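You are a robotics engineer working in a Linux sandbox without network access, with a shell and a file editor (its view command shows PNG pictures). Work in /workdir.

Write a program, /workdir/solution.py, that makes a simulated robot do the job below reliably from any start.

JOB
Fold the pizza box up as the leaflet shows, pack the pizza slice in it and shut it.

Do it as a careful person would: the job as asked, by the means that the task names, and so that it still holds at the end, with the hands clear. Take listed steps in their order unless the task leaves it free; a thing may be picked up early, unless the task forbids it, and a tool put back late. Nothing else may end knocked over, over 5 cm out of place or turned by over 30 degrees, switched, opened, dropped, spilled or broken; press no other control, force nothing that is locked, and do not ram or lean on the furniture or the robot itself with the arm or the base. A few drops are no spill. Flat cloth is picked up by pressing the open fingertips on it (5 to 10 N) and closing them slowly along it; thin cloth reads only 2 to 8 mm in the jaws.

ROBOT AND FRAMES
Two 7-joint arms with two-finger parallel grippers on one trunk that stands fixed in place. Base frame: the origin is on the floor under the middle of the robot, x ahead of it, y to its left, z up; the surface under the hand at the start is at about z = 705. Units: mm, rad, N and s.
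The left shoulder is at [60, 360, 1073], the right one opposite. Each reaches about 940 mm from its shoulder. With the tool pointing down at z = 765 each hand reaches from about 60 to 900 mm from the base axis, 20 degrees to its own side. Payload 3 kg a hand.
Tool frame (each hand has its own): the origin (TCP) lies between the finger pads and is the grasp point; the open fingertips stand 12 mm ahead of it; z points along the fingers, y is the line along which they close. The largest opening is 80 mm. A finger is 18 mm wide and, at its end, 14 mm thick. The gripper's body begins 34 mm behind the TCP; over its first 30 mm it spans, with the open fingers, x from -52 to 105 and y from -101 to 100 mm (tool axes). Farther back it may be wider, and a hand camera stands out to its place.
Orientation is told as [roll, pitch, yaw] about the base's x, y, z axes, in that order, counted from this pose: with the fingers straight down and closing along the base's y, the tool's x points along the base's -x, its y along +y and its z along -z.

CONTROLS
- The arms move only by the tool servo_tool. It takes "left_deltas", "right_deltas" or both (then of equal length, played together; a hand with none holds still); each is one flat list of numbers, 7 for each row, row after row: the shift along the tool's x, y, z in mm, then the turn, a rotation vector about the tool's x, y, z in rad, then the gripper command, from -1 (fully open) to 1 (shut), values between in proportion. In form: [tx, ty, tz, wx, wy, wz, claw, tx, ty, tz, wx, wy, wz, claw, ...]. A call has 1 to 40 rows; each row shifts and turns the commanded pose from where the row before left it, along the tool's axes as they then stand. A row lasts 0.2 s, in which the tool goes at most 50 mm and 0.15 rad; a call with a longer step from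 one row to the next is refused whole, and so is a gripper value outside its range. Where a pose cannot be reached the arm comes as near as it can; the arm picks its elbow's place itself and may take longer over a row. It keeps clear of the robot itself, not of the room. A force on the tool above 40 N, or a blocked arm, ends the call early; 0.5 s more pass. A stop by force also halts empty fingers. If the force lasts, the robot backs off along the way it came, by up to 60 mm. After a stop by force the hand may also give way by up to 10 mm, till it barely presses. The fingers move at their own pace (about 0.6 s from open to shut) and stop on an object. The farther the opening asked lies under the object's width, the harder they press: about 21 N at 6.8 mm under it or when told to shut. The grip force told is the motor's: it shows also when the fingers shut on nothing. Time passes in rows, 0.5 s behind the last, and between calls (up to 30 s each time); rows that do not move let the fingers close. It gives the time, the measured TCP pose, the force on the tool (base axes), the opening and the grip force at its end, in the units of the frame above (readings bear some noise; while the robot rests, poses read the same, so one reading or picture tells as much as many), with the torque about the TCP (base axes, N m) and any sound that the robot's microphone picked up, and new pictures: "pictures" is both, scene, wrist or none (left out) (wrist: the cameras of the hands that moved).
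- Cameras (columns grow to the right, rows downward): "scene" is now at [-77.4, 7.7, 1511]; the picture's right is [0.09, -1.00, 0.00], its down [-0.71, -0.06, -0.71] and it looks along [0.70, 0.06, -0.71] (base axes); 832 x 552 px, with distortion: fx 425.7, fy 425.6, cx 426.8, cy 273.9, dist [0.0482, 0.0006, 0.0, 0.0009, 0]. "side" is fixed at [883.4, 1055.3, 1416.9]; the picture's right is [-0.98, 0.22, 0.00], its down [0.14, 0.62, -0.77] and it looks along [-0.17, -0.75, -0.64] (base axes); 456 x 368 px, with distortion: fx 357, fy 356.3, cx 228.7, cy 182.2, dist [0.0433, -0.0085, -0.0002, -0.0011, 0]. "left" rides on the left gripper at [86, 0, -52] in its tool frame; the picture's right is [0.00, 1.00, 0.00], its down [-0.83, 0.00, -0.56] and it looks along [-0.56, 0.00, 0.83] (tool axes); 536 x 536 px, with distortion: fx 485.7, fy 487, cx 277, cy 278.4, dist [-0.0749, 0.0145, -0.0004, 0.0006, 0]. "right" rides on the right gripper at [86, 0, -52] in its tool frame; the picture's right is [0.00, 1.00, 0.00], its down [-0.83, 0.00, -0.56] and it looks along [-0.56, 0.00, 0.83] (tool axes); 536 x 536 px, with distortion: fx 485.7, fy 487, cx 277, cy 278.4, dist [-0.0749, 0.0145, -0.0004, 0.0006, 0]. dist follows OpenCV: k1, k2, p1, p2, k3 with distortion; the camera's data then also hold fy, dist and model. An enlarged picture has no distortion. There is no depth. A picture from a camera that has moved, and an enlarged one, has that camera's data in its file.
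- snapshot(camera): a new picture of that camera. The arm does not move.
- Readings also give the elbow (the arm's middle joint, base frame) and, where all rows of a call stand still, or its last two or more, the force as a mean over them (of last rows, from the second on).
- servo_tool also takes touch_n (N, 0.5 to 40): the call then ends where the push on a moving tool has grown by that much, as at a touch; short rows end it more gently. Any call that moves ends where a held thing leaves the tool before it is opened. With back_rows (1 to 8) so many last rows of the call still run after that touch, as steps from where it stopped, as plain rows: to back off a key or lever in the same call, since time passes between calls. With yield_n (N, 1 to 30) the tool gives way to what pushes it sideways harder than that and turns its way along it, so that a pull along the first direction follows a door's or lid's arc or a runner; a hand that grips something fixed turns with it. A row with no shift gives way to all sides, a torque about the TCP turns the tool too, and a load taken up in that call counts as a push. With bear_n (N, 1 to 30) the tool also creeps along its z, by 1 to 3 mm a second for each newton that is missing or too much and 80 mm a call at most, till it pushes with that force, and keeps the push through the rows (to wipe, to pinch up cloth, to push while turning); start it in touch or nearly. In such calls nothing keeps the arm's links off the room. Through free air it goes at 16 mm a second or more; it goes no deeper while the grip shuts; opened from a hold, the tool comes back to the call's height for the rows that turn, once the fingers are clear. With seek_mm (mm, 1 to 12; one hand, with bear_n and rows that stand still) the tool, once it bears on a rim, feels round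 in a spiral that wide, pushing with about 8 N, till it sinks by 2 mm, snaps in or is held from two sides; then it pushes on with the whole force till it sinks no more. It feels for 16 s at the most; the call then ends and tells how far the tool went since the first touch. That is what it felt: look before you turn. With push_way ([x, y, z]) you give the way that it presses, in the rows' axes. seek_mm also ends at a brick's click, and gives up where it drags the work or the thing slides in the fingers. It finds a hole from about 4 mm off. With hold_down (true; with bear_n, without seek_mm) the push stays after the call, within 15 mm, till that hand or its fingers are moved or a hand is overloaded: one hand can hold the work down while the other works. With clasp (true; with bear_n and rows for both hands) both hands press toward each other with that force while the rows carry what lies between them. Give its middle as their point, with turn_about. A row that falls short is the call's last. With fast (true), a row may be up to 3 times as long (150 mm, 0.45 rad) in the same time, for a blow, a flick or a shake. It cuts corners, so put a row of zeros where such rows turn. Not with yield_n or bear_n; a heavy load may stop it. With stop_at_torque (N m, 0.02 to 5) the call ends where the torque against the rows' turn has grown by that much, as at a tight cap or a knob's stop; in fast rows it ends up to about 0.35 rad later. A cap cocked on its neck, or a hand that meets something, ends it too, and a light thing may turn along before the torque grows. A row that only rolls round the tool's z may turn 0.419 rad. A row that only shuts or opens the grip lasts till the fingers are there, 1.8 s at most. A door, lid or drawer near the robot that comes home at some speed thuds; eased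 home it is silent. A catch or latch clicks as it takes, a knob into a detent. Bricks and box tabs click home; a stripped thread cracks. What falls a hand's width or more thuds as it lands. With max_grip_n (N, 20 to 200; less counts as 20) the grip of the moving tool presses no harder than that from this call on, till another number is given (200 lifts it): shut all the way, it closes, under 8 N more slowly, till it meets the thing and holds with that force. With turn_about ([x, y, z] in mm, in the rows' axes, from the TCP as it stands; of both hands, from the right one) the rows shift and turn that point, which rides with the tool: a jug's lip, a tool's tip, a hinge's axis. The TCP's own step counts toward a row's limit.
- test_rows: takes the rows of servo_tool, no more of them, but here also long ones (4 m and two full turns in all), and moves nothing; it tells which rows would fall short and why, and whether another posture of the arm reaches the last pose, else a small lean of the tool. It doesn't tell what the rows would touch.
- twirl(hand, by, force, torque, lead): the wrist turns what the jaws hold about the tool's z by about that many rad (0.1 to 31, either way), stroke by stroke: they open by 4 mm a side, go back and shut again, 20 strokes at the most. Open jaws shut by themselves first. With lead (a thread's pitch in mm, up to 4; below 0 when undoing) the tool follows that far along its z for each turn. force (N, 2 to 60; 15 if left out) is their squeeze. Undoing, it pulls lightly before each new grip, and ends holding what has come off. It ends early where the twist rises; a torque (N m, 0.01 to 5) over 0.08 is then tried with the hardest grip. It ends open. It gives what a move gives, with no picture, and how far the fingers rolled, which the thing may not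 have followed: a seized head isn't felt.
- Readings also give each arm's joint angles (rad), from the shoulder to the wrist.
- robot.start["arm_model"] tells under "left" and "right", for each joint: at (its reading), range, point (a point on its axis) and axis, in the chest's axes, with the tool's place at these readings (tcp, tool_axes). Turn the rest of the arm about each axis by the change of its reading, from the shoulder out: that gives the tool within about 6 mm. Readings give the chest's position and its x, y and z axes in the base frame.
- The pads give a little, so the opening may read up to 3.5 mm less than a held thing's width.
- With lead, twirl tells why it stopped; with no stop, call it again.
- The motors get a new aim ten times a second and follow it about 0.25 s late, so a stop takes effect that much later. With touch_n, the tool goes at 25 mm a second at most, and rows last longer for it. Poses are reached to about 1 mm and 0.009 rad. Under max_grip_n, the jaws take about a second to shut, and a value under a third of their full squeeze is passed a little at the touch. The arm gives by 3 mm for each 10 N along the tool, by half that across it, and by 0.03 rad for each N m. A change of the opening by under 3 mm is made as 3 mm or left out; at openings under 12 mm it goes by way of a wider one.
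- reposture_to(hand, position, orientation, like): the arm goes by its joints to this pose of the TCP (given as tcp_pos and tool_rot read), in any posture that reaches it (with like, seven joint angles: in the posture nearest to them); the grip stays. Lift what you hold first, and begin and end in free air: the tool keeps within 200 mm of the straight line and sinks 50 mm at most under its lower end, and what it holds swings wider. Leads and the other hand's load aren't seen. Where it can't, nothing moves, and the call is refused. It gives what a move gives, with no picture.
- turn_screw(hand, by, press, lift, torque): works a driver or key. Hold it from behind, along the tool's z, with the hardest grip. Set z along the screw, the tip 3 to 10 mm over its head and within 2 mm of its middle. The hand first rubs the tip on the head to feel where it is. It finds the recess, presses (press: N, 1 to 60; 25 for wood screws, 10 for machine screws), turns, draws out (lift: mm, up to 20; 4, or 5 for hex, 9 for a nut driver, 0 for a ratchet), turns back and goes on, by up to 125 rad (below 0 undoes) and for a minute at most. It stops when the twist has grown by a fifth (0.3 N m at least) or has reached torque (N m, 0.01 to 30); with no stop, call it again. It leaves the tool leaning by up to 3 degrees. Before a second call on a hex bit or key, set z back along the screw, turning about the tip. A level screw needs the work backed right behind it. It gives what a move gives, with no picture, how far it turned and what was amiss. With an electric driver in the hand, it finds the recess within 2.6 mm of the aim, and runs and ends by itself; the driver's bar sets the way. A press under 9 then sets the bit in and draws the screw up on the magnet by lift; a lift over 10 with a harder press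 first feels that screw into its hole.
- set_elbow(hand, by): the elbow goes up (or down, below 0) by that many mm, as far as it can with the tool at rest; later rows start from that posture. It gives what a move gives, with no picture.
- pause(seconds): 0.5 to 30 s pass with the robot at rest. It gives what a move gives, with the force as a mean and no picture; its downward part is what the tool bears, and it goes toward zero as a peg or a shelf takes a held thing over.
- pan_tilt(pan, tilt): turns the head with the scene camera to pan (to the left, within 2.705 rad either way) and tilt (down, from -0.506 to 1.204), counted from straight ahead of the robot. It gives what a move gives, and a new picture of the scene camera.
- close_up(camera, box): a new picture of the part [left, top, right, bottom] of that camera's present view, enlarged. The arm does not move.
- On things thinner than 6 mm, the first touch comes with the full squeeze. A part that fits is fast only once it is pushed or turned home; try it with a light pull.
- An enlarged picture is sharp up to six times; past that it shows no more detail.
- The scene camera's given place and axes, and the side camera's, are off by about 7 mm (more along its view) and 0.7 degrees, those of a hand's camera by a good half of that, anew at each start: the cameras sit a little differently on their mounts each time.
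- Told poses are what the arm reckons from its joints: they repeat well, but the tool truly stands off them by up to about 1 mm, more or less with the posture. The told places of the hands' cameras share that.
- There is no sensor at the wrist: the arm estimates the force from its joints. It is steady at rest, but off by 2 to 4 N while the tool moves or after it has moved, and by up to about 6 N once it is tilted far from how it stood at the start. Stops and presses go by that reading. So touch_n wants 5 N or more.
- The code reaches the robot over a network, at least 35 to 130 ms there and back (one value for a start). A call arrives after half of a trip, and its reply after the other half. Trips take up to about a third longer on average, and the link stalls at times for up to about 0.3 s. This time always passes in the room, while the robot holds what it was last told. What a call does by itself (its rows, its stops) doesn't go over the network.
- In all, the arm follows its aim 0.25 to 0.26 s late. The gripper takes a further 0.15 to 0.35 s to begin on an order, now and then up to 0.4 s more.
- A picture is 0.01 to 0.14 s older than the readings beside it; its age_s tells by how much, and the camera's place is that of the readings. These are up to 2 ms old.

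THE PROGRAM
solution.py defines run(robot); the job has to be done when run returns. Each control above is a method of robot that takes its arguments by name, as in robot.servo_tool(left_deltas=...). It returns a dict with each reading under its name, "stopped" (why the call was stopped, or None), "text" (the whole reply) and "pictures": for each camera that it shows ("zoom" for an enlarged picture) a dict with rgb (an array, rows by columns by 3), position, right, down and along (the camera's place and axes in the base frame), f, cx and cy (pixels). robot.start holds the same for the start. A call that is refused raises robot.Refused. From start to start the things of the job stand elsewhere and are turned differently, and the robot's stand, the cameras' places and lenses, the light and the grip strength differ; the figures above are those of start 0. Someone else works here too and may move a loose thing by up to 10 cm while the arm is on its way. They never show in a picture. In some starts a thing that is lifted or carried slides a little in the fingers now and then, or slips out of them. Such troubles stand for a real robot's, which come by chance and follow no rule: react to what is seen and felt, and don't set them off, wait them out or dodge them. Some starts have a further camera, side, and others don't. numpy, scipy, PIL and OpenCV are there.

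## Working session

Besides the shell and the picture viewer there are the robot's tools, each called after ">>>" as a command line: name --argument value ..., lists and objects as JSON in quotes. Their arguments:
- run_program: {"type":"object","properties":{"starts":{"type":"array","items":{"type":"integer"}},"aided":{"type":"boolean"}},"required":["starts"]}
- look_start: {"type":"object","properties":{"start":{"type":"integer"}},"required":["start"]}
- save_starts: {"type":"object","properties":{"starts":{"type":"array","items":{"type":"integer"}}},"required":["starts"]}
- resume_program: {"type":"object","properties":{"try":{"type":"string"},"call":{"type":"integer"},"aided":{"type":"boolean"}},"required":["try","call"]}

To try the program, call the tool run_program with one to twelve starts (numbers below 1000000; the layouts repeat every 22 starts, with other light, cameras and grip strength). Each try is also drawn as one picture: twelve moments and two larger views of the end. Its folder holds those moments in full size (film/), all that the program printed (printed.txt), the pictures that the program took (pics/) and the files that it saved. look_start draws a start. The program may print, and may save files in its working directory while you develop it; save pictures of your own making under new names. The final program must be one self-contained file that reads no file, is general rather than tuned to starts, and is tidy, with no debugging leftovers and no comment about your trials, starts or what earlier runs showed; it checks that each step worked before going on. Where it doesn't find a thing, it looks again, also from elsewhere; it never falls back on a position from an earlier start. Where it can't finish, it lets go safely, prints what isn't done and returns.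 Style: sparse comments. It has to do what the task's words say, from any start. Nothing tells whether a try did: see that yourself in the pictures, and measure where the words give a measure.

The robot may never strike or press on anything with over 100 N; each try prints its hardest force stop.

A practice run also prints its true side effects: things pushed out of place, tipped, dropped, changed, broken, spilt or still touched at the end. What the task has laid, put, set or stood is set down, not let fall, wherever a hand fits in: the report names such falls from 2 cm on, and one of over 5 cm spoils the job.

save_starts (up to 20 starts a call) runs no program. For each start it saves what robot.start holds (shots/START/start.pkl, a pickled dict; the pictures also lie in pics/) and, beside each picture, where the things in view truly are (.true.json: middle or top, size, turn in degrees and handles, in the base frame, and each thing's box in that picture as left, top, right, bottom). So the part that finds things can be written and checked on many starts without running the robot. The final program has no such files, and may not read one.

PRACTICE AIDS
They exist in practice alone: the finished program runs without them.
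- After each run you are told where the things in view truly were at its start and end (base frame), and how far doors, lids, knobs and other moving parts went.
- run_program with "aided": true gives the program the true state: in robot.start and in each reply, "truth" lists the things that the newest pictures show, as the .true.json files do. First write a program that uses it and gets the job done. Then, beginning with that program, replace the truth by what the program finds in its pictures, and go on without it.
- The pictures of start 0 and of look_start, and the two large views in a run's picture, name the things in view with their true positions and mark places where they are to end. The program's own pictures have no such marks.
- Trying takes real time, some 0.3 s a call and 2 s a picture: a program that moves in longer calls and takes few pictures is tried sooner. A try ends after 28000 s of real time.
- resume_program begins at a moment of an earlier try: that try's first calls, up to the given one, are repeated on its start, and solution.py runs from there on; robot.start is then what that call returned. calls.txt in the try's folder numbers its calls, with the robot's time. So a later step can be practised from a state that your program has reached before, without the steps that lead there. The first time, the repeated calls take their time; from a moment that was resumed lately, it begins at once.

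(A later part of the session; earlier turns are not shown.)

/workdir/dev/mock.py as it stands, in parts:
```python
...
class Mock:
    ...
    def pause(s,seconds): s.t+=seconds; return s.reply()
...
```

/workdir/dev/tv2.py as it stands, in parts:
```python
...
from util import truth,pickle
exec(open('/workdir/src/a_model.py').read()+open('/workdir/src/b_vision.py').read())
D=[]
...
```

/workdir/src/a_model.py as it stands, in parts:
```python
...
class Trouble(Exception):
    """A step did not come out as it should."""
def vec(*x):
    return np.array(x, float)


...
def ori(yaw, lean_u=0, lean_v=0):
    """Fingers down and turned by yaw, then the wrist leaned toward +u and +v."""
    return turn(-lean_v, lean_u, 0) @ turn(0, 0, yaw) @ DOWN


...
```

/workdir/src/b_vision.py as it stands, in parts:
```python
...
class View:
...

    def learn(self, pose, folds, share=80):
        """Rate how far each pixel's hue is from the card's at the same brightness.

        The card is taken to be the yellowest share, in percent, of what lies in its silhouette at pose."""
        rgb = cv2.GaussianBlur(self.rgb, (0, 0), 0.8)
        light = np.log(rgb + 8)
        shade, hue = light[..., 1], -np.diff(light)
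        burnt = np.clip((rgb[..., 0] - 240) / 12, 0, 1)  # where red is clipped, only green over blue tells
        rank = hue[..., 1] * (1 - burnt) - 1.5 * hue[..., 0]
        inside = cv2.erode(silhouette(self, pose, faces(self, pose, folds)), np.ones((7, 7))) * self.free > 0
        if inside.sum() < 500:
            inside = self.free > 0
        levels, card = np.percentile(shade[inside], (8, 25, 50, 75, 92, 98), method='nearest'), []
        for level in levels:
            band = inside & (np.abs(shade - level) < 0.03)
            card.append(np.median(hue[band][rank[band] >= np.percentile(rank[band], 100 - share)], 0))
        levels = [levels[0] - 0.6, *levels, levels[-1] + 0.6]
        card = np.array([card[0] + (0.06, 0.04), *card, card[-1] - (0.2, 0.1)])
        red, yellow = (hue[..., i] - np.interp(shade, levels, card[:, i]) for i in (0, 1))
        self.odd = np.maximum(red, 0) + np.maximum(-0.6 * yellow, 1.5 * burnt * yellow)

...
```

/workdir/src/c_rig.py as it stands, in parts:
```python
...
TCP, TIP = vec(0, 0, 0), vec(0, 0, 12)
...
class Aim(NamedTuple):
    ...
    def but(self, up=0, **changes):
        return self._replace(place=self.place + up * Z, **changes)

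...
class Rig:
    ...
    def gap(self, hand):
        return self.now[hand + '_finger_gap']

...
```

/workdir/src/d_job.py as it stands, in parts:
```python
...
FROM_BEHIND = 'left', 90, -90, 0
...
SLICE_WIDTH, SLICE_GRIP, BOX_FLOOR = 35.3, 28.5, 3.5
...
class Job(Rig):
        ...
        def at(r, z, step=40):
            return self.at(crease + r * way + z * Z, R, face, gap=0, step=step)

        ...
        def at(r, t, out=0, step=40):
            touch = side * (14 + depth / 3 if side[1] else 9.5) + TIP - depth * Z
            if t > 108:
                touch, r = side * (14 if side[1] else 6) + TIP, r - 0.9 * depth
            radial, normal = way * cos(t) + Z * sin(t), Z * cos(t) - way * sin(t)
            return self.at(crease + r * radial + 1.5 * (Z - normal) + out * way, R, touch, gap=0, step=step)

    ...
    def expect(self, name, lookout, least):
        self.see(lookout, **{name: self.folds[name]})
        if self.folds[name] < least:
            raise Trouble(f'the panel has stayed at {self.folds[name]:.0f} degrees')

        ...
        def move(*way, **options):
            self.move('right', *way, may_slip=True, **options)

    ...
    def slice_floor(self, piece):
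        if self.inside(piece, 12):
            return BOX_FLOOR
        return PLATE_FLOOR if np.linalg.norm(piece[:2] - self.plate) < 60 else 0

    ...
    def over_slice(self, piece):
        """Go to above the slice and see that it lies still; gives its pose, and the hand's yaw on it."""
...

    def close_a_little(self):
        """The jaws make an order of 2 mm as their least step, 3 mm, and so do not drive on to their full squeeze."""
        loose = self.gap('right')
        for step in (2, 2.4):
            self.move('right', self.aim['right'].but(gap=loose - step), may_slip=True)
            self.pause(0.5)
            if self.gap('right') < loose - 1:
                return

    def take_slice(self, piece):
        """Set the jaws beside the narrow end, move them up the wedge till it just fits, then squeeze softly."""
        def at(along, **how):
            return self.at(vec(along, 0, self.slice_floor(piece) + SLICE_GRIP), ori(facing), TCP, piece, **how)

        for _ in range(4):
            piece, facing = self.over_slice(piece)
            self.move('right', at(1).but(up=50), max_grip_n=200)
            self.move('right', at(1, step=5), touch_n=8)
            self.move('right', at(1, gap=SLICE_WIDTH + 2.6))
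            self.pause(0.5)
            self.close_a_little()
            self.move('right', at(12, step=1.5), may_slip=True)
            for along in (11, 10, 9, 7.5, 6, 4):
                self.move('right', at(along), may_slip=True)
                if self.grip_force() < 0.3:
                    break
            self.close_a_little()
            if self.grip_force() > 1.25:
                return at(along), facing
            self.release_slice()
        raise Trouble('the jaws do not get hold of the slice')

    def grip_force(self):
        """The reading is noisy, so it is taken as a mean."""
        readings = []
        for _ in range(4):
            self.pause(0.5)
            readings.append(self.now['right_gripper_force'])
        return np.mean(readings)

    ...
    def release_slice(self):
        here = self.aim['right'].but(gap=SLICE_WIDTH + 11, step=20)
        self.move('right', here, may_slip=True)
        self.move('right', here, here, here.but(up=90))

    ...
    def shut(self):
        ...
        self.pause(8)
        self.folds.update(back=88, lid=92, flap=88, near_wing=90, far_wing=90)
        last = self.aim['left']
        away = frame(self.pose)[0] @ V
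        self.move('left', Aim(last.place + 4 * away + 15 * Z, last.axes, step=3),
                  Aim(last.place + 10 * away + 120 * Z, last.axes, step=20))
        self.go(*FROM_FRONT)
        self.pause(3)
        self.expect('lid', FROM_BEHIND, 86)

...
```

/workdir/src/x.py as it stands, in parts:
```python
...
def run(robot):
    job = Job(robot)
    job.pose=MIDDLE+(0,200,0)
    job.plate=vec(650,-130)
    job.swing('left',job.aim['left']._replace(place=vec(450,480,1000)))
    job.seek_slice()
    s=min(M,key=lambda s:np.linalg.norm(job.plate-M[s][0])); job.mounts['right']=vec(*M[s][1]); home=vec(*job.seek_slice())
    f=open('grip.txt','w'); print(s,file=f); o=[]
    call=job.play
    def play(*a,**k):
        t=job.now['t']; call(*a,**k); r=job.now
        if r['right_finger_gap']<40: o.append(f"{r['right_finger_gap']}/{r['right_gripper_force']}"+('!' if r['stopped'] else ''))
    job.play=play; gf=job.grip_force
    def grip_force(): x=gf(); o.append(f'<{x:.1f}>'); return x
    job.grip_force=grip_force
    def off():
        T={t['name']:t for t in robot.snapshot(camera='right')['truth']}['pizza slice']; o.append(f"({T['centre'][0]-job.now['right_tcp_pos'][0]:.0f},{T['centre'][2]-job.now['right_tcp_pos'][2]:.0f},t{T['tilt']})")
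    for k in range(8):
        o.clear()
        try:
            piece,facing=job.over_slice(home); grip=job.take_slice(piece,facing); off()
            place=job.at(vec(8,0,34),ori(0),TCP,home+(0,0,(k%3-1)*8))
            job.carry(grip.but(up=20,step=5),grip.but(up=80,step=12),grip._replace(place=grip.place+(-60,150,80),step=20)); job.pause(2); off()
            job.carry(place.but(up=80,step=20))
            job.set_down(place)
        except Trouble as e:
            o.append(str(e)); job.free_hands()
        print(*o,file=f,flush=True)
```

```bash
cd /workdir; python3 - <<'E'
import re,numpy as np
p='src/b_vision.py'; s=open(p).read()
s=s.replace("def learn(self, pose, folds, share=80):","def learn(self, pose, folds, share=None):")
s=s.replace('''silhouette at pose."""
''','''silhouette at pose."""
        share = share or (40 if folds['lid'] > 50 else 80)  # the lid's outside is printed in red
''')
open(p,'w').write(s)
p='src/d_job.py'; s=open(p).read()
a=s.index("    def close_a_little(self):"); b=s.index("    def take_slice(self, piece):")
s=s[:a]+'''    def close_a_little(self, *orders):
        """The jaws make a small order as their least step, 3 mm; being past it, they do not drive on."""
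        loose = self.gap('right')
        for order in orders:
            self.move('right', self.aim['right'].but(gap=loose - order), may_slip=True)
            early = self.gap('right')
            self.pause(0.5)
            if min(early, self.gap('right')) < loose - 0.7:
                return

'''+s[b:]
s=s.replace('''            self.close_a_little()
            self.move('right', at(12''','''            self.close_a_little(2, 2.4)
            self.move('right', at(12''')
s=s.replace("            self.close_a_little()\n","            self.close_a_little(1.35, 1.55, 1.75, 2, 2.4)\n")
s=s.replace("SLICE_WIDTH + 2.6","SLICE_WIDTH + 3")
s=s.replace("self.expect('lid', FROM_BEHIND, 86)","self.expect('lid', FROM_BEHIND, 82)")
open(p,'w').write(s)
M={}
for st,run in ((155,63),(170,63),(13,53),(7,53)):
    l=[l for l in open(f'runs/0{run}_start{st}/states.txt') if l.startswith('15 ')][0]
    d=eval(l.split(' ',3)[3],dict(array=np.array,np=np)); M[st]=(d['plate'].round(1).tolist(),d['mounts']['right'].round(3).tolist())
x=open('src/x.py').read(); x=re.sub(r'M=\{.*\}\n',f'M={M}\n',x,1)
x=x.replace("piece,facing=job.over_slice(home); grip=job.take_slice(piece,facing); off()","grip,facing=job.take_slice(home); off()").replace("range(8)","range(10)").replace("job.pause(2); off()","off()")
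open('src/x.py','w').write(x); print(M)
E
src/mk x
```

```text
{155: ([672.3, -167.4], [2.938, 0.5, 5.859, -0.228, -0.079, 0.005]), 170: ([657.4, -136.0], [-2.297, -2.24, -0.252, -0.145, -0.017, -0.521]), 13: ([587.4, -284.7], [3.178, 1.287, 2.003, -0.005, 0.579, -0.085]), 7: ([663.5, -186.8], [-2.198, 1.44, 0.355, -0.469, 0.245, -0.772])}
<stdin>:33: DeprecationWarning: 'count' is passed as positional argument
```

>>> run_program --starts '[155,170,13,7]' --aided true

```text
start 155: the program ran to its end; ended at 560 s after 475 calls; force stops 0; side effects: none; picture: runs/064_start155/film.png
truly, at the start (base frame, mm): pizza box middle [662.0, 131.0, 706.0], turned -8.0 degrees; pizza slice middle [669.0, -164.0, 726.0], turned -97.0 degrees; pizza box inside top [662.0, 133.0, 708.0], turned -8.0 degrees; pizza plate middle [674.0, -165.0, 714.0], turned -97.0 degrees; pizza box left lid wing middle [596.0, 347.0, 706.0], turned to 0.0 degrees (shut 90.0, open 0.0); pizza box inner wall middle [639.0, -37.0, 706.0], turned to -0.0 degrees (shut 90.0, open 0.0); pizza box wall top middle [644.0, -4.0, 706.0], turned to -0.0 degrees (shut 90.0, open 0.0); pizza box lid middle [689.0, 332.0, 706.0], turned to 0.0 degrees (shut 90.0, open 0.0); pizza box left back ear middle [570.0, 244.0, 706.0], turned to 0.0 degrees (shut 90.0, open 0.0); pizza box lid flap middle [701.0, 424.0, 706.0], turned to 0.0 degrees (shut 90.0, open 0.0); pizza box front wall middle [648.0, 28.0, 706.0], turned to -0.0 degrees (shut 90.0, open 0.0); pizza box back wall middle [676.0, 234.0, 706.0], turned to -0.0 degrees (shut 90.0, open 0.0); pizza box right front ear middle [754.0, 18.0, 706.0], turned to -0.0 degrees (shut 90.0, open 0.0); pizza box left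 front ear middle [544.0, 46.0, 706.0], turned to -0.0 degrees (shut 90.0, open 0.0); pizza box right lid wing middle [783.0, 322.0, 706.0], turned to 0.0 degrees (shut 90.0, open 0.0); pizza box left side middle [557.0, 145.0, 706.0], turned to -0.0 degrees (shut 90.0, open 0.0)
truly, at the end (base frame, mm): pizza box middle [662.0, 131.0, 706.0], turned -8.0 degrees; pizza slice middle [670.0, -165.0, 726.0], turned -105.0 degrees; pizza box inside top [662.0, 133.0, 708.0], turned -8.0 degrees; pizza plate middle [674.0, -165.0, 714.0], turned -97.0 degrees; pizza box inner wall middle [639.0, -37.0, 706.0], turned to -0.0 degrees (shut 90.0, open 0.0); pizza box front wall middle [648.0, 28.0, 706.0], turned to -0.0 degrees (shut 90.0, open 0.0); pizza box right side middle [767.0, 117.0, 706.0], turned to -0.0 degrees (shut 90.0, open 0.0); coffee pad middle [900.0, -375.0, 711.0], turned 0.0 degrees; coffee mill middle [790.0, -470.0, 788.0], turned -90.0 degrees; pizza box left lid wing middle [596.0, 347.0, 706.0], turned to 0.0 degrees (shut 90.0, open 0.0); pizza box left side middle [557.0, 145.0, 706.0], turned to -0.0 degrees (shut 90.0, open 0.0); pizza box lid flap middle [701.0, 424.0, 706.0], turned to 0.0 degrees (shut 90.0, open 0.0); pizza box left back ear middle [570.0, 244.0, 706.0], turned to 0.0 degrees (shut 90.0, open 0.0); pizza box lid middle [689.0, 332.0, 706.0], turned to 0.0 degrees (shut 90.0, open 0.0); pizza box right back ear middle [780.0, 216.0, 706.0], turned to 0.0 degrees (shut 90.0, open 0.0); pizza box back wall middle [676.0, 234.0, 706.0], turned to -0.0 degrees (shut 90.0, open 0.0)
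truly, parts that move: pizza box left lid wing turns from 90 (shut) to 0 (open) degrees: 0 at the start, 0 to 0 on the way, 0 at the end; pizza box inner wall turns from 90 (shut) to 0 (open) degrees: -0 at the start, -0 to -0 on the way, -0 at the end; pizza box wall top turns from 90 (shut) to 0 (open) degrees: -0 at the start, -0 to -0 on the way, -0 at the end; pizza box lid turns from 90 (shut) to 0 (open) degrees: 0 at the start, 0 to 0 on the way, 0 at the end; pizza box left back ear turns from 90 (shut) to 0 (open) degrees: 0 at the start, 0 to 0 on the way, 0 at the end; pizza box lid flap turns from 90 (shut) to 0 (open) degrees: 0 at the start, 0 to 0 on the way, 0 at the end; pizza box front wall turns from 90 (shut) to 0 (open) degrees: -0 at the start, -0 to -0 on the way, -0 at the end; pizza box back wall turns from 90 (shut) to 0 (open) degrees: -0 at the start, -0 to -0 on the way, -0 at the end

start 170: the program ran to its end; ended at 509 s after 468 calls; force stops 0; side effects: none; picture: runs/064_start170/film.png
truly, at the start (base frame, mm): pizza box middle [679.0, 191.0, 706.0], turned -6.0 degrees; pizza slice middle [651.0, -137.0, 726.0], turned -85.0 degrees; pizza box inside top [679.0, 193.0, 708.0], turned -6.0 degrees; pizza plate middle [656.0, -136.0, 714.0], turned -85.0 degrees; pizza box inner wall middle [660.0, 23.0, 706.0], turned to -0.0 degrees (shut 90.0, open 0.0); pizza box left back ear middle [584.0, 302.0, 706.0], turned to 0.0 degrees (shut 90.0, open 0.0); pizza box wall top middle [664.0, 55.0, 706.0], turned to -0.0 degrees (shut 90.0, open 0.0); pizza box left front ear middle [563.0, 103.0, 706.0], turned to -0.0 degrees (shut 90.0, open 0.0); pizza box left side middle [573.0, 202.0, 706.0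], turned to -0.0 degrees (shut 90.0, open 0.0); pizza box left lid wing middle [607.0, 406.0, 706.0], turned to 0.0 degrees (shut 90.0, open 0.0); pizza box front wall middle [667.0, 88.0, 706.0], turned to -0.0 degrees (shut 90.0, open 0.0); pizza box back wall middle [690.0, 294.0, 706.0], turned to -0.0 degrees (shut 90.0, open 0.0); pizza box lid middle [701.0, 392.0, 706.0], turned to 0.0 degrees (shut 90.0, open 0.0); pizza box right front ear middle [773.0, 80.0, 706.0], turned to -0.0 degrees (shut 90.0, open 0.0); coffee mill drawer middle [768.0, -420.0, 737.0], slid to 0.0 (shut 0.0, open 75.0); coffee mill crank middle [790.0, -487.0, 903.0], turned to 0.0 degrees (shut 0.0, open 360.0)
truly, at the end (base frame, mm): pizza box middle [679.0, 191.0, 706.0], turned -6.0 degrees; pizza slice middle [651.0, -137.0, 726.0], turned -92.0 degrees; pizza box inside top [679.0, 193.0, 708.0], turned -6.0 degrees; pizza plate middle [656.0, -136.0, 714.0], turned -85.0 degrees; pizza box inner wall middle [660.0, 23.0, 706.0], turned to -0.0 degrees (shut 90.0, open 0.0); pizza box wall top middle [664.0, 55.0, 706.0], turned to -0.0 degrees (shut 90.0, open 0.0); pizza box front wall middle [667.0, 88.0, 706.0], turned to -0.0 degrees (shut 90.0, open 0.0); pizza box right front ear middle [773.0, 80.0, 706.0], turned to -0.0 degrees (shut 90.0, open 0.0); pizza box left front ear middle [563.0, 103.0, 706.0], turned to -0.0 degrees (shut 90.0, open 0.0); coffee mill drawer middle [768.0, -420.0, 737.0], slid to 0.0 (shut 0.0, open 75.0); coffee mill middle [790.0, -420.0, 788.0], turned -90.0 degrees; coffee pad middle [900.0, -325.0, 723.0], turned 0.0 degrees; coffee pad middle [900.0, -325.0, 711.0], turned 0.0 degrees; pizza box left lid wing middle [607.0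, 406.0, 706.0], turned to 0.0 degrees (shut 90.0, open 0.0); pizza box right side middle [784.0, 179.0, 706.0], turned to -0.0 degrees (shut 90.0, open 0.0); pizza box left back ear middle [584.0, 302.0, 706.0], turned to 0.0 degrees (shut 90.0, open 0.0)
truly, parts that move: pizza box inner wall turns from 90 (shut) to 0 (open) degrees: -0 at the start, -0 to -0 on the way, -0 at the end; pizza box left back ear turns from 90 (shut) to 0 (open) degrees: 0 at the start, 0 to 0 on the way, 0 at the end; pizza box wall top turns from 90 (shut) to 0 (open) degrees: -0 at the start, -0 to -0 on the way, -0 at the end; pizza box left front ear turns from 90 (shut) to 0 (open) degrees: -0 at the start, -0 to -0 on the way, -0 at the end; pizza box left side turns from 90 (shut) to 0 (open) degrees: -0 at the start, -0 to -0 on the way, -0 at the end; pizza box left lid wing turns from 90 (shut) to 0 (open) degrees: 0 at the start, 0 to 0 on the way, 0 at the end; pizza box front wall turns from 90 (shut) to 0 (open) degrees: -0 at the start, -0 to -0 on the way, -0 at the end; pizza box back wall turns from 90 (shut) to 0 (open) degrees: -0 at the start, -0 to -0 on the way, -0 at the end

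start 13: the program ran to its end; ended at 690 s after 566 calls; force stops 0; side effects: pizza slice broken; picture: runs/064_start13/film.png
truly, at the start (base frame, mm): pizza box middle [589.0, 66.0, 706.0], turned 26.0 degrees; pizza slice middle [584.0, -278.0, 726.0], turned -76.0 degrees; pizza box inside top [588.0, 67.0, 708.0], turned 26.0 degrees; pizza plate middle [588.0, -276.0, 714.0], turned -76.0 degrees; pizza box right back ear middle [640.0, 202.0, 706.0], turned to 0.0 degrees (shut 90.0, open 0.0); pizza box right side middle [684.0, 113.0, 706.0], turned to -0.0 degrees (shut 90.0, open 0.0); pizza box back wall middle [543.0, 159.0, 706.0], turned to -0.0 degrees (shut 90.0, open 0.0); pizza box right lid wing middle [583.0, 292.0, 706.0], turned to 0.0 degrees (shut 90.0, open 0.0); pizza box right front ear middle [728.0, 23.0, 706.0], turned to -0.0 degrees (shut 90.0, open 0.0); pizza box left front ear middle [538.0, -71.0, 706.0], turned to -0.0 degrees (shut 90.0, open 0.0); pizza box lid middle [500.0, 247.0, 706.0], turned to 0.0 degrees (shut 90.0, open 0.0); pizza box front wall middle [635.0, -27.0, 706.0], turned to -0.0 degrees (shut 90.0, open 0.0); pizza box left back ear middle [450.0, 109.0, 706.0], turned to 0.0 degrees (shut 90.0, open 0.0); pizza box left side middle [494.0, 19.0, 706.0], turned to -0.0 degrees (shut 90.0, open 0.0); pizza box wall top middle [649.0, -57.0, 706.0], turned to -0.0 degrees (shut 90.0, open 0.0); pizza box inner wall middle [663.0, -86.0, 706.0], turned to -0.0 degrees (shut 90.0, open 0.0)
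truly, at the end (base frame, mm): pizza box middle [589.0, 66.0, 706.0], turned 26.0 degrees; pizza slice middle [580.0, -277.0, 726.0], turned -84.0 degrees; pizza box inside top [588.0, 67.0, 708.0], turned 26.0 degrees; pizza plate middle [588.0, -276.0, 714.0], turned -76.0 degrees; pizza box inner wall middle [663.0, -86.0, 706.0], turned to -0.0 degrees (shut 90.0, open 0.0); pizza box left front ear middle [538.0, -71.0, 706.0], turned to -0.0 degrees (shut 90.0, open 0.0); pizza box wall top middle [649.0, -57.0, 706.0], turned to -0.0 degrees (shut 90.0, open 0.0); pizza box front wall middle [635.0, -27.0, 706.0], turned to -0.0 degrees (shut 90.0, open 0.0); pizza box lid flap middle [458.0, 332.0, 706.0], turned to 0.0 degrees (shut 90.0, open 0.0); coffee mill drawer middle [718.0, -570.0, 737.0], slid to 0.0 (shut 0.0, open 75.0); pizza box left side middle [494.0, 19.0, 706.0], turned to -0.0 degrees (shut 90.0, open 0.0); coffee mill middle [740.0, -570.0, 788.0], turned -90.0 degrees; pizza box right front ear middle [728.0, 23.0, 706.0], turned to -0.0 degrees (shut 90.0, open 0.0); pizza box right lid wing middle [583.0, 292.0, 706.0], turned to 0.0 degrees (shut 90.0, open 0.0); pizza box lid middle [500.0, 247.0, 706.0], turned to 0.0 degrees (shut 90.0, open 0.0); coffee mill crank middle [740.0, -637.0, 903.0], turned to 0.0 degrees (shut 0.0, open 360.0)
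truly, parts that move: pizza box right back ear turns from 90 (shut) to 0 (open) degrees: 0 at the start, 0 to 0 on the way, 0 at the end; pizza box right side turns from 90 (shut) to 0 (open) degrees: -0 at the start, -0 to -0 on the way, -0 at the end; pizza box back wall turns from 90 (shut) to 0 (open) degrees: -0 at the start, -0 to -0 on the way, -0 at the end; pizza box right lid wing turns from 90 (shut) to 0 (open) degrees: 0 at the start, 0 to 0 on the way, 0 at the end; pizza box right front ear turns from 90 (shut) to 0 (open) degrees: -0 at the start, -0 to -0 on the way, -0 at the end; pizza box left front ear turns from 90 (shut) to 0 (open) degrees: -0 at the start, -0 to -0 on the way, -0 at the end; pizza box lid turns from 90 (shut) to 0 (open) degrees: 0 at the start, 0 to 0 on the way, 0 at the end; pizza box front wall turns from 90 (shut) to 0 (open) degrees: -0 at the start, -0 to -0 on the way, -0 at the end

start 7: the program ran to its end; ended at 532 s after 447 calls; force stops 0; side effects: none; picture: runs/064_start7/film.png
truly, at the start (base frame, mm): pizza box middle [654.0, 172.0, 706.0], turned -20.0 degrees; pizza slice middle [665.0, -188.0, 726.0], turned -89.0 degrees; pizza box inside top [654.0, 174.0, 708.0], turned -20.0 degrees; pizza plate middle [669.0, -188.0, 714.0], turned -89.0 degrees; pizza box inner wall middle [597.0, 13.0, 706.0], turned to -0.0 degrees (shut 90.0, open 0.0); pizza box left side middle [554.0, 208.0, 706.0], turned to -0.0 degrees (shut 90.0, open 0.0); pizza box left back ear middle [588.0, 302.0, 706.0], turned to 0.0 degrees (shut 90.0, open 0.0); pizza box wall top middle [608.0, 43.0, 706.0], turned to -0.0 degrees (shut 90.0, open 0.0); pizza box right front ear middle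 [720.0, 42.0, 706.0], turned to -0.0 degrees (shut 90.0, open 0.0); pizza box left front ear middle [520.0, 114.0, 706.0], turned to -0.0 degrees (shut 90.0, open 0.0); pizza box front wall middle [619.0, 74.0, 706.0], turned to -0.0 degrees (shut 90.0, open 0.0); coffee mill middle [790.0, -470.0, 788.0], turned -90.0 degrees; pizza box left lid wing middle [634.0, 397.0, 706.0], turned to 0.0 degrees (shut 90.0, open 0.0); pizza box back wall middle [689.0, 270.0, 706.0], turned to -0.0 degrees (shut 90.0, open 0.0); coffee pad middle [900.0, -375.0, 723.0], turned 0.0 degrees; coffee pad middle [900.0, -375.0, 711.0], turned 0.0 degrees
truly, at the end (base frame, mm): pizza box middle [654.0, 172.0, 706.0], turned -20.0 degrees; pizza slice middle [665.0, -188.0, 726.0], turned -96.0 degrees; pizza box inside top [654.0, 174.0, 708.0], turned -20.0 degrees; pizza plate middle [669.0, -188.0, 714.0], turned -89.0 degrees; pizza box inner wall middle [597.0, 13.0, 706.0], turned to -0.0 degrees (shut 90.0, open 0.0); pizza box right front ear middle [720.0, 42.0, 706.0], turned to -0.0 degrees (shut 90.0, open 0.0); pizza box wall top middle [608.0, 43.0, 706.0], turned to -0.0 degrees (shut 90.0, open 0.0); pizza box front wall middle [619.0, 74.0, 706.0], turned to -0.0 degrees (shut 90.0, open 0.0); coffee mill middle [790.0, -470.0, 788.0], turned -90.0 degrees; coffee pad middle [900.0, -375.0, 711.0], turned 0.0 degrees; pizza box left lid wing middle [634.0, 397.0, 706.0], turned to 0.0 degrees (shut 90.0, open 0.0); pizza box right side middle [754.0, 136.0, 706.0], turned to -0.0 degrees (shut 90.0, open 0.0); pizza box left front ear middle [520.0, 114.0, 706.0], turned to -0.0 degrees (shut 90.0, open 0.0); pizza box left back ear middle [588.0, 302.0, 706.0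], turned to 0.0 degrees (shut 90.0, open 0.0); pizza box left side middle [554.0, 208.0, 706.0], turned to -0.0 degrees (shut 90.0, open 0.0); pizza box lid middle [722.0, 362.0, 706.0], turned to 0.0 degrees (shut 90.0, open 0.0)
truly, parts that move: pizza box inner wall turns from 90 (shut) to 0 (open) degrees: -0 at the start, -0 to -0 on the way, -0 at the end; pizza box left side turns from 90 (shut) to 0 (open) degrees: -0 at the start, -0 to -0 on the way, -0 at the end; pizza box left back ear turns from 90 (shut) to 0 (open) degrees: 0 at the start, 0 to 0 on the way, 0 at the end; pizza box wall top turns from 90 (shut) to 0 (open) degrees: -0 at the start, -0 to -0 on the way, -0 at the end; pizza box right front ear turns from 90 (shut) to 0 (open) degrees: -0 at the start, -0 to -0 on the way, -0 at the end; pizza box left front ear turns from 90 (shut) to 0 (open) degrees: -0 at the start, -0 to -0 on the way, -0 at the end; pizza box front wall turns from 90 (shut) to 0 (open) degrees: -0 at the start, -0 to -0 on the way, -0 at the end; pizza box left lid wing turns from 90 (shut) to 0 (open) degrees: 0 at the start, 0 to 0 on the way, 0 at the end
```

```bash
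cd /workdir; for s in 155 170 13 7; do cat runs/064_start$s/grip.txt | sed -E 's/^(3[0-9.]+\/[0-9.]+ ){2}//' | cut -c1-200; done
```

```text
155
35.0/0.1 35.0/0.0 <0.2> 35.0/0.1 35.0/0.0 35.0/0.1 35.0/0.0 32.4/1.4! <1.8> (-6,-12,t0) 32.4/1.7 32.4/1.5 32.4/1.9 (-7,-12,t0) 32.4/1.9 32.4/1.5 32.4/1.6 32.4/1.3
35.5/0.1 35.5/0.5 <0.0> 35.5/0.0 35.5/0.0 35.5/0.1 35.5/0.0 33.1/1.5! <1.6> (-8,-13,t0) 33.1/1.7 33.1/2.2 33.1/1.9 (-8,-12,t0) 33.1/1.9 33.1/1.4 33.1/2.0 33.1/1.6
35.3/0.7 35.0/0.5 <0.5> 35.0/0.1 <0.0> 35.0/0.2 35.0/0.0 35.0/0.1 35.0/0.1 32.4/1.4! <1.4> (-6,-13,t0) 32.4/1.6 32.4/1.3 32.4/1.1 (-6,-12,t0) 32.4/1.4 32.4/1.6 32.4/1.1 32.4/1.0
35.8/0.6 35.5/0.0 <0.2> 35.5/0.1 35.5/0.0 35.5/0.0 35.5/0.1 33.1/2.0! <1.8> (-8,-12,t0) 33.1/2.0 33.1/1.6 33.1/1.5 (-8,-11,t0) 33.1/1.5 33.1/1.4 33.1/1.2 33.1/1.2
35.0/0.5 35.0/0.2 <0.0> 35.0/0.0 35.0/0.1 35.0/0.1 35.0/0.0 32.6/1.7! <1.8> (-6,-12,t0) 32.6/2.2 32.6/2.3 32.6/1.7 (-8,-11,t0) 32.6/1.7 32.6/1.8 32.6/2.1 32.6/2.1
35.8/0.2 35.5/0.3 <0.2> 35.5/0.1 35.5/0.1 33.1/1.6 <1.6> (-7,-13,t0) 33.1/1.9 33.1/1.8 33.1/1.5 (-8,-12,t0) 33.1/1.0 33.1/1.5 33.1/2.0 33.1/2.0
35.3/0.2 35.3/0.7 <0.4> 35.0/0.0 <0.0> 35.0/0.1 35.0/0.1 35.0/0.2 35.0/0.1 32.6/1.8! <1.8> (-7,-13,t0) 32.4/1.5 32.4/1.2 32.4/1.5 (-7,-13,t0) 32.4/1.6 32.4/2.0 32.4/1.9 32.4/1.4
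35.5/0.8 35.5/0.1 <0.2> 35.5/0.3 35.5/0.0 35.5/0.1 35.5/0.0 33.1/1.5! <1.7> (-8,-12,t0) 33.1/1.8 33.1/1.4 33.1/1.7 (-7,-11,t0) 33.1/1.5 33.1/1.5 33.1/1.7 33.1/1.8
35.3/0.4 35.0/0.1 <0.0> 35.0/0.0 35.0/0.0 35.0/0.2 35.0/0.1 32.6/1.7! <1.9> (-7,-13,t0) 32.6/1.8 32.6/1.4 32.6/1.7 (-8,-13,t0) 32.6/1.0 32.6/2.0 32.6/2.1 32.6/1.7
35.8/0.3 35.5/0.1 <0.0> 35.5/0.1 35.5/0.2 33.4/0.0 <1.2> 38.6/0.0 35.8/0.2 35.8/0.0 35.8/0.4 <0.2> 35.8/0.0 35.8/0.0 35.8/0.0 35.8/0.0 33.1/1.9! <1.2> 38.2/0.0 35.0/0.1 35.3/0.5 35.0/0.0 <0.0> 35.0/0.
170
35.3/0.5 35.3/0.2 <0.5> 34.9/0.1 <0.1> 34.9/0.0 34.9/0.0 32.9/0.1! <1.5> (-6,-13,t0) 33.7/2.0 33.7/1.9 33.5/1.3 (-6,-13,t0) 33.5/1.6 33.5/1.2 33.5/1.3 33.5/1.3
35.5/0.2 35.5/0.1 <0.2> 35.5/0.0 35.5/0.1 35.5/0.1 35.5/0.0 33.1/1.2! <1.8> (-8,-12,t0) 33.1/1.7 33.1/2.0 33.1/1.3 (-8,-12,t0) 33.1/1.6 33.1/1.7 33.1/1.9 33.1/1.7
35.3/0.2 35.1/0.4 <0.1> 35.1/0.1 35.1/0.0 35.1/0.1 35.1/0.1 32.9/2.0 <1.6> (-8,-13,t0) 32.8/1.7! <2.0> 32.8/1.6 32.8/1.0 32.8/1.7 (-8,-13,t0) 32.8/2.0 32.8/1.6 32.8/2.3 32.8/1.7
34.9/0.3 34.7/0.1 <0.0> 34.9/0.5 34.9/0.1 34.9/0.0 34.9/0.1 32.6/1.6 <1.8> (-6,-13,t0) 32.6/1.6! <1.6> 32.6/1.4 32.6/1.5 32.6/1.5 (-6,-12,t0) 32.6/1.7 32.6/1.6 32.6/1.4 32.6/1.5
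35.6/0.4 35.6/0.5 <0.0> 35.5/0.0 35.5/0.2 35.5/0.0 35.5/0.0 33.3/1.8 <1.8> (-8,-12,t0) 33.1/1.8! <1.3> 33.1/1.6 33.1/1.3 33.1/1.3 (-8,-11,t0) 33.1/1.6 33.1/1.4 33.1/2.1 33.1/1.8
35.5/0.7 35.3/0.1 <0.1> 35.3/0.1 35.3/0.0 35.3/0.0 35.3/0.1 32.9/1.5 <1.6> (-8,-12,t0) 32.9/1.7! <1.6> 32.9/1.8 32.9/1.8 32.9/2.1 (-7,-12,t0) 32.9/1.5 32.9/1.5 32.9/1.7 32.9/1.5
35.3/0.0 35.1/0.8 <0.6> 34.9/0.0 <0.1> 34.9/0.1 34.9/0.0 28.6/11.8! <1.3> (-6,-13,t0) 33.7/1.8 33.7/1.6 33.3/0.8 <1.1> (-5,-13,t0) 33.3/1.7 33.5/0.8 <1.2> 33.3/1.6 33.3/0.9
35.5/0.3 35.3/0.3 <0.3> 35.3/0.0 <0.1> 35.3/0.0 35.3/0.1 35.3/0.0 35.3/0.2 32.9/2.2 <1.5> (-8,-12,t0) 32.9/1.6! <1.9> 32.9/1.3 32.9/1.4 32.9/1.1 (-8,-12,t0) 32.9/1.3 32.9/1.7 32.9/1.9 32.9/1.1
35.1/0.6 34.9/0.0 <0.1> 34.9/0.0 34.9/0.1 34.9/0.1 34.9/0.1 32.6/1.5 <1.8> (-6,-12,t0) 32.6/1.8! <1.4> 32.6/1.3 32.6/1.7 32.6/1.3 (-7,-12,t0) 32.6/1.8 32.6/1.4 32.6/1.7 32.6/1.4
35.6/0.4 35.6/0.2 <0.1> 35.6/0.1 35.6/0.0 35.6/0.1 35.6/0.2 33.5/1.6 <1.4> (-8,-13,t0) 33.3/2.2! <1.4> 33.1/1.6 33.1/1.2 33.1/1.1 (-8,-12,t0) 33.1/1.3 33.1/1.4 33.1/1.4 33.3/1.5
13
35.1/0.3 35.1/0.4 <0.5> 35.0/0.4 <0.1> 35.0/0.0 35.0/0.0 35.0/0.1 35.0/0.1 32.4/1.2! <1.9> (-6,-13,t0) 32.4/1.7 32.4/1.3 32.4/1.8 (-6,-12,t0) 32.4/2.0 32.4/1.6 32.4/1.7 32.4/1.0
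35.5/0.1 35.4/0.2 <0.2> 35.4/0.2 35.4/0.2 <0.2> 38.4/0.2 35.4/0.0 35.4/0.7 35.4/0.0 <0.2> 35.4/0.1 35.4/0.3 35.4/0.0 35.4/0.1 32.8/1.6! <2.1> (-10,-12,t0) 32.8/1.5 32.8/1.2 32.8/1.4 (-9,-12,t0) 32.8/1
35.8/0.9 35.8/0.0 <0.0> 35.8/0.1 35.8/0.0 35.8/0.0 35.8/0.1 33.1/1.5! <1.9> (-10,-12,t0) 33.1/1.7 33.1/1.9 33.1/2.0 (-10,-11,t0) 33.1/1.6 33.1/1.0 33.1/1.8 33.1/1.8
35.2/0.8 35.1/0.1 <0.1> 35.1/0.0 35.1/0.5 35.1/0.3 35.1/0.2 32.5/1.5! <1.8> (-9,-13,t0) 32.5/2.2 32.5/1.6 32.5/1.9 (-8,-12,t0) 32.5/1.7 32.5/1.7 32.5/2.3 32.5/1.3
35.6/0.5 35.5/0.1 <0.0> 35.5/0.1 35.5/0.1 35.5/0.0 35.5/0.0 32.9/2.2! <1.9> (-10,-12,t0) 32.8/1.6 32.8/1.8 32.8/1.5 (-10,-12,t0) 32.8/1.6 32.8/1.3 32.8/1.9 32.8/1.4
35.0/0.5 34.8/0.3 <0.2> 34.8/0.2 34.8/0.0 32.9/0.1 <1.9> (-9,-13,t0) 33.3/1.2 33.3/1.6 33.3/1.6 (-9,-12,t0) 33.1/1.4 33.1/1.1 33.1/0.7 <1.0> 33.1/1.3
35.2/0.0 35.2/0.2 <0.2> 35.2/0.0 35.2/0.6 35.2/0.0 35.2/0.0 32.5/1.5! <1.1> 38.5/0.0 35.5/0.0 35.5/0.0 35.5/0.0 <0.1> 35.5/0.0 35.5/0.0 35.5/0.0 35.5/0.1 32.8/1.2 <0.9> 38.7/0.1 35.8/0.0 35.8/0.0 35.8
35.4/0.2 35.4/0.1 <0.1> 35.4/0.0 35.4/0.0 35.4/0.0 35.4/0.0 32.6/1.4! <1.6> (-12,-13,t0) 32.6/1.0 32.6/1.1 32.6/1.5 (-12,-13,t0) 32.6/1.5 32.6/1.5 32.6/1.7 32.6/1.6
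35.6/0.0 35.6/0.0 <0.1> 35.6/0.0 35.6/0.1 35.6/0.1 35.6/0.1 32.9/1.1! <1.0> 37.8/0.0 34.8/0.1 34.8/0.2 34.8/0.3 <0.1> 34.8/0.4 34.8/0.2 32.2/1.5 <1.5> (-10,-13,t0) 32.2/1.6 32.2/1.4 32.2/1.7 (-10,-12,
35.2/0.2 35.2/0.2 <0.2> 35.2/0.9 35.2/0.1 35.2/0.2 35.2/0.0 32.5/1.2! <1.5> (-10,-12,t0) 32.5/1.2 32.5/1.1 32.5/1.4 (-10,-12,t0) 32.5/1.3 32.5/1.9 32.5/1.1 32.5/1.4
7
35.1/1.1 35.1/0.7 <0.4> 35.1/0.0 <0.1> 35.1/0.1 35.1/0.1 35.1/0.1 35.1/0.1 32.9/1.9 <1.6> (-7,-13,t0) 32.6/0.9! <1.6> 32.6/1.4 32.6/1.3 32.6/1.7 (-7,-12,t0) 32.6/1.4 32.6/1.3 32.6/2.3 32.6/1.9
35.9/0.1 35.5/0.0 <0.1> 35.5/0.0 35.5/0.0 33.3/1.7! <1.5> (-8,-13,t0) 33.3/1.3 33.3/1.0 33.3/1.0 (-7,-12,t0) 33.3/1.3 33.3/1.3 33.3/1.9 33.3/0.9
35.5/0.5 35.1/0.1 <0.2> 35.1/0.2 35.1/0.1 32.9/1.6! <1.8> (-8,-13,t0) 32.9/1.6 32.9/2.0 32.9/1.9 (-8,-12,t0) 32.9/1.2 32.9/1.8 32.9/1.8 32.9/1.9
35.1/0.1 35.1/0.0 <0.4> 35.1/0.0 <0.1> 35.1/0.0 35.1/0.1 35.1/0.0 35.1/0.1 32.6/2.1! <1.5> (-6,-13,t0) 32.6/1.8 32.6/0.7 <1.3> 32.6/1.2 (-6,-13,t0) 32.6/1.2 32.6/1.1 32.6/1.7 32.6/1.0
35.5/0.0 35.5/0.1 <0.0> 35.5/0.0 35.5/0.0 35.5/0.0 35.5/0.2 33.3/2.0 <1.5> (-8,-13,t0) 33.3/1.2! <1.4> 33.3/1.4 33.3/1.5 33.3/1.6 (-8,-12,t0) 33.3/1.0 33.3/1.6 33.3/1.4 32.9/1.3
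35.1/0.7 35.1/0.1 <0.5> 35.1/0.0 <0.1> 35.1/0.1 35.1/0.2 35.1/0.0 35.1/0.0 32.6/1.9! <1.6> (-6,-13,t0) 32.6/2.0 32.6/1.6 32.6/1.0 (-6,-12,t0) 32.6/1.5 32.6/1.3 32.6/1.0 32.6/1.4
35.5/0.1 35.9/0.4 35.5/0.1 <0.1> 35.5/0.1 35.5/0.1 33.3/1.5! <1.8> (-8,-14,t0) 33.3/2.1 33.3/1.7 33.3/1.7 (-8,-13,t0) 33.3/1.1 33.3/1.5 33.3/1.4 33.3/1.5
35.5/0.4 35.5/0.1 <0.1> 35.5/0.0 35.5/0.0 35.5/0.1 35.5/0.0 32.9/1.4! <1.8> (-8,-12,t0) 32.9/1.2 32.9/1.7 32.9/2.0 (-7,-12,t0) 32.9/1.6 32.9/1.7 32.9/0.9 32.9/1.9
35.1/0.3 35.1/0.5 <0.1> 35.1/0.1 35.1/0.1 35.1/0.0 35.1/0.0 32.9/1.5 <1.7> (-7,-12,t0) 32.9/2.1! <1.8> 32.6/2.0 32.6/1.6 32.6/1.3 (-8,-12,t1) 32.6/1.8 32.6/1.3 32.6/1.6 32.6/1.9
35.9/0.5 35.9/0.0 <0.1> 35.9/0.0 35.9/0.0 35.9/0.0 35.9/0.0 33.7/1.9 <1.7> (-9,-13,t0) 33.3/1.6! <1.7> 33.3/2.1 33.3/1.7 33.3/1.8 (-9,-12,t0) 33.3/1.5 33.3/2.0 33.3/1.5 33.3/1.5
```

```bash
cd /workdir; python3 - <<'E'
import re,numpy as np
p='src/d_job.py'; s=open(p).read()
a=s.index("    def close_a_little(self, *orders):"); b=s.index("    def grip_force(self):")
s=s[:a]+'''    def close_a_little(self):
        """The jaws make this order as their least step, 3 mm; being past it, they do not drive on."""
        self.pause(0.5)
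        self.move('right', self.aim['right'].but(gap=self.gap('right') - 2.3), may_slip=True)
        self.pause(0.5)

    def take_slice(self, piece):
        """Set the jaws beside the narrow end and move them up the wedge till it fits; squeeze from just clear of it."""
        def at(along, **how):
            return self.at(vec(along, 0, self.slice_floor(piece) + SLICE_GRIP), ori(facing), TCP, piece, **how)

        for least in (1.3, 1.2, 1.1, 1):
            piece, facing = self.over_slice(piece)
            self.move('right', at(1).but(up=50), max_grip_n=200)
            self.move('right', at(1, step=5), touch_n=8)
            self.move('right', at(1, gap=SLICE_WIDTH + 3.3))
            self.close_a_little()
            self.move('right', at(12.5, step=1.5), may_slip=True)
            for along in np.arange(11.8, 4, -0.7):
                self.move('right', at(along), may_slip=True)
                if self.grip_force() < 0.25:
                    break
            grip = at(along - 0.8)
            self.move('right', grip, may_slip=True)
            self.close_a_little()
            if self.grip_force() > least:
                return grip, facing
            self.release_slice()
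        raise Trouble('the jaws do not get hold of the slice')

'''+s[b:]
open(p,'w').write(s)
M={}
for st,run in ((155,63),(170,63),(13,53),(5,53)):
    l=[l for l in open(f'runs/0{run}_start{st}/states.txt') if l.startswith('15 ')][0]
    d=eval(l.split(' ',3)[3],dict(array=np.array,np=np)); M[st]=(d['plate'].round(1).tolist(),d['mounts']['right'].round(3).tolist())
x=open('src/x.py').read(); x=re.sub(r'M=\{.*\}\n',f'M={M}\n',x,count=1)
x=x.replace("range(10)","range(14)").replace("""if r['right_finger_gap']<40: o.append(""","""if r['right_finger_gap']<34.4 and 'gap' in str(getattr(a[0].get('right',[0])[0],'_fields','')) and a[0]['right'][0].gap is not None or r['right_gripper_force']>3: o.append(""")
open('src/x.py','w').write(x)
E
src/mk x
```

```text
(no output)
```

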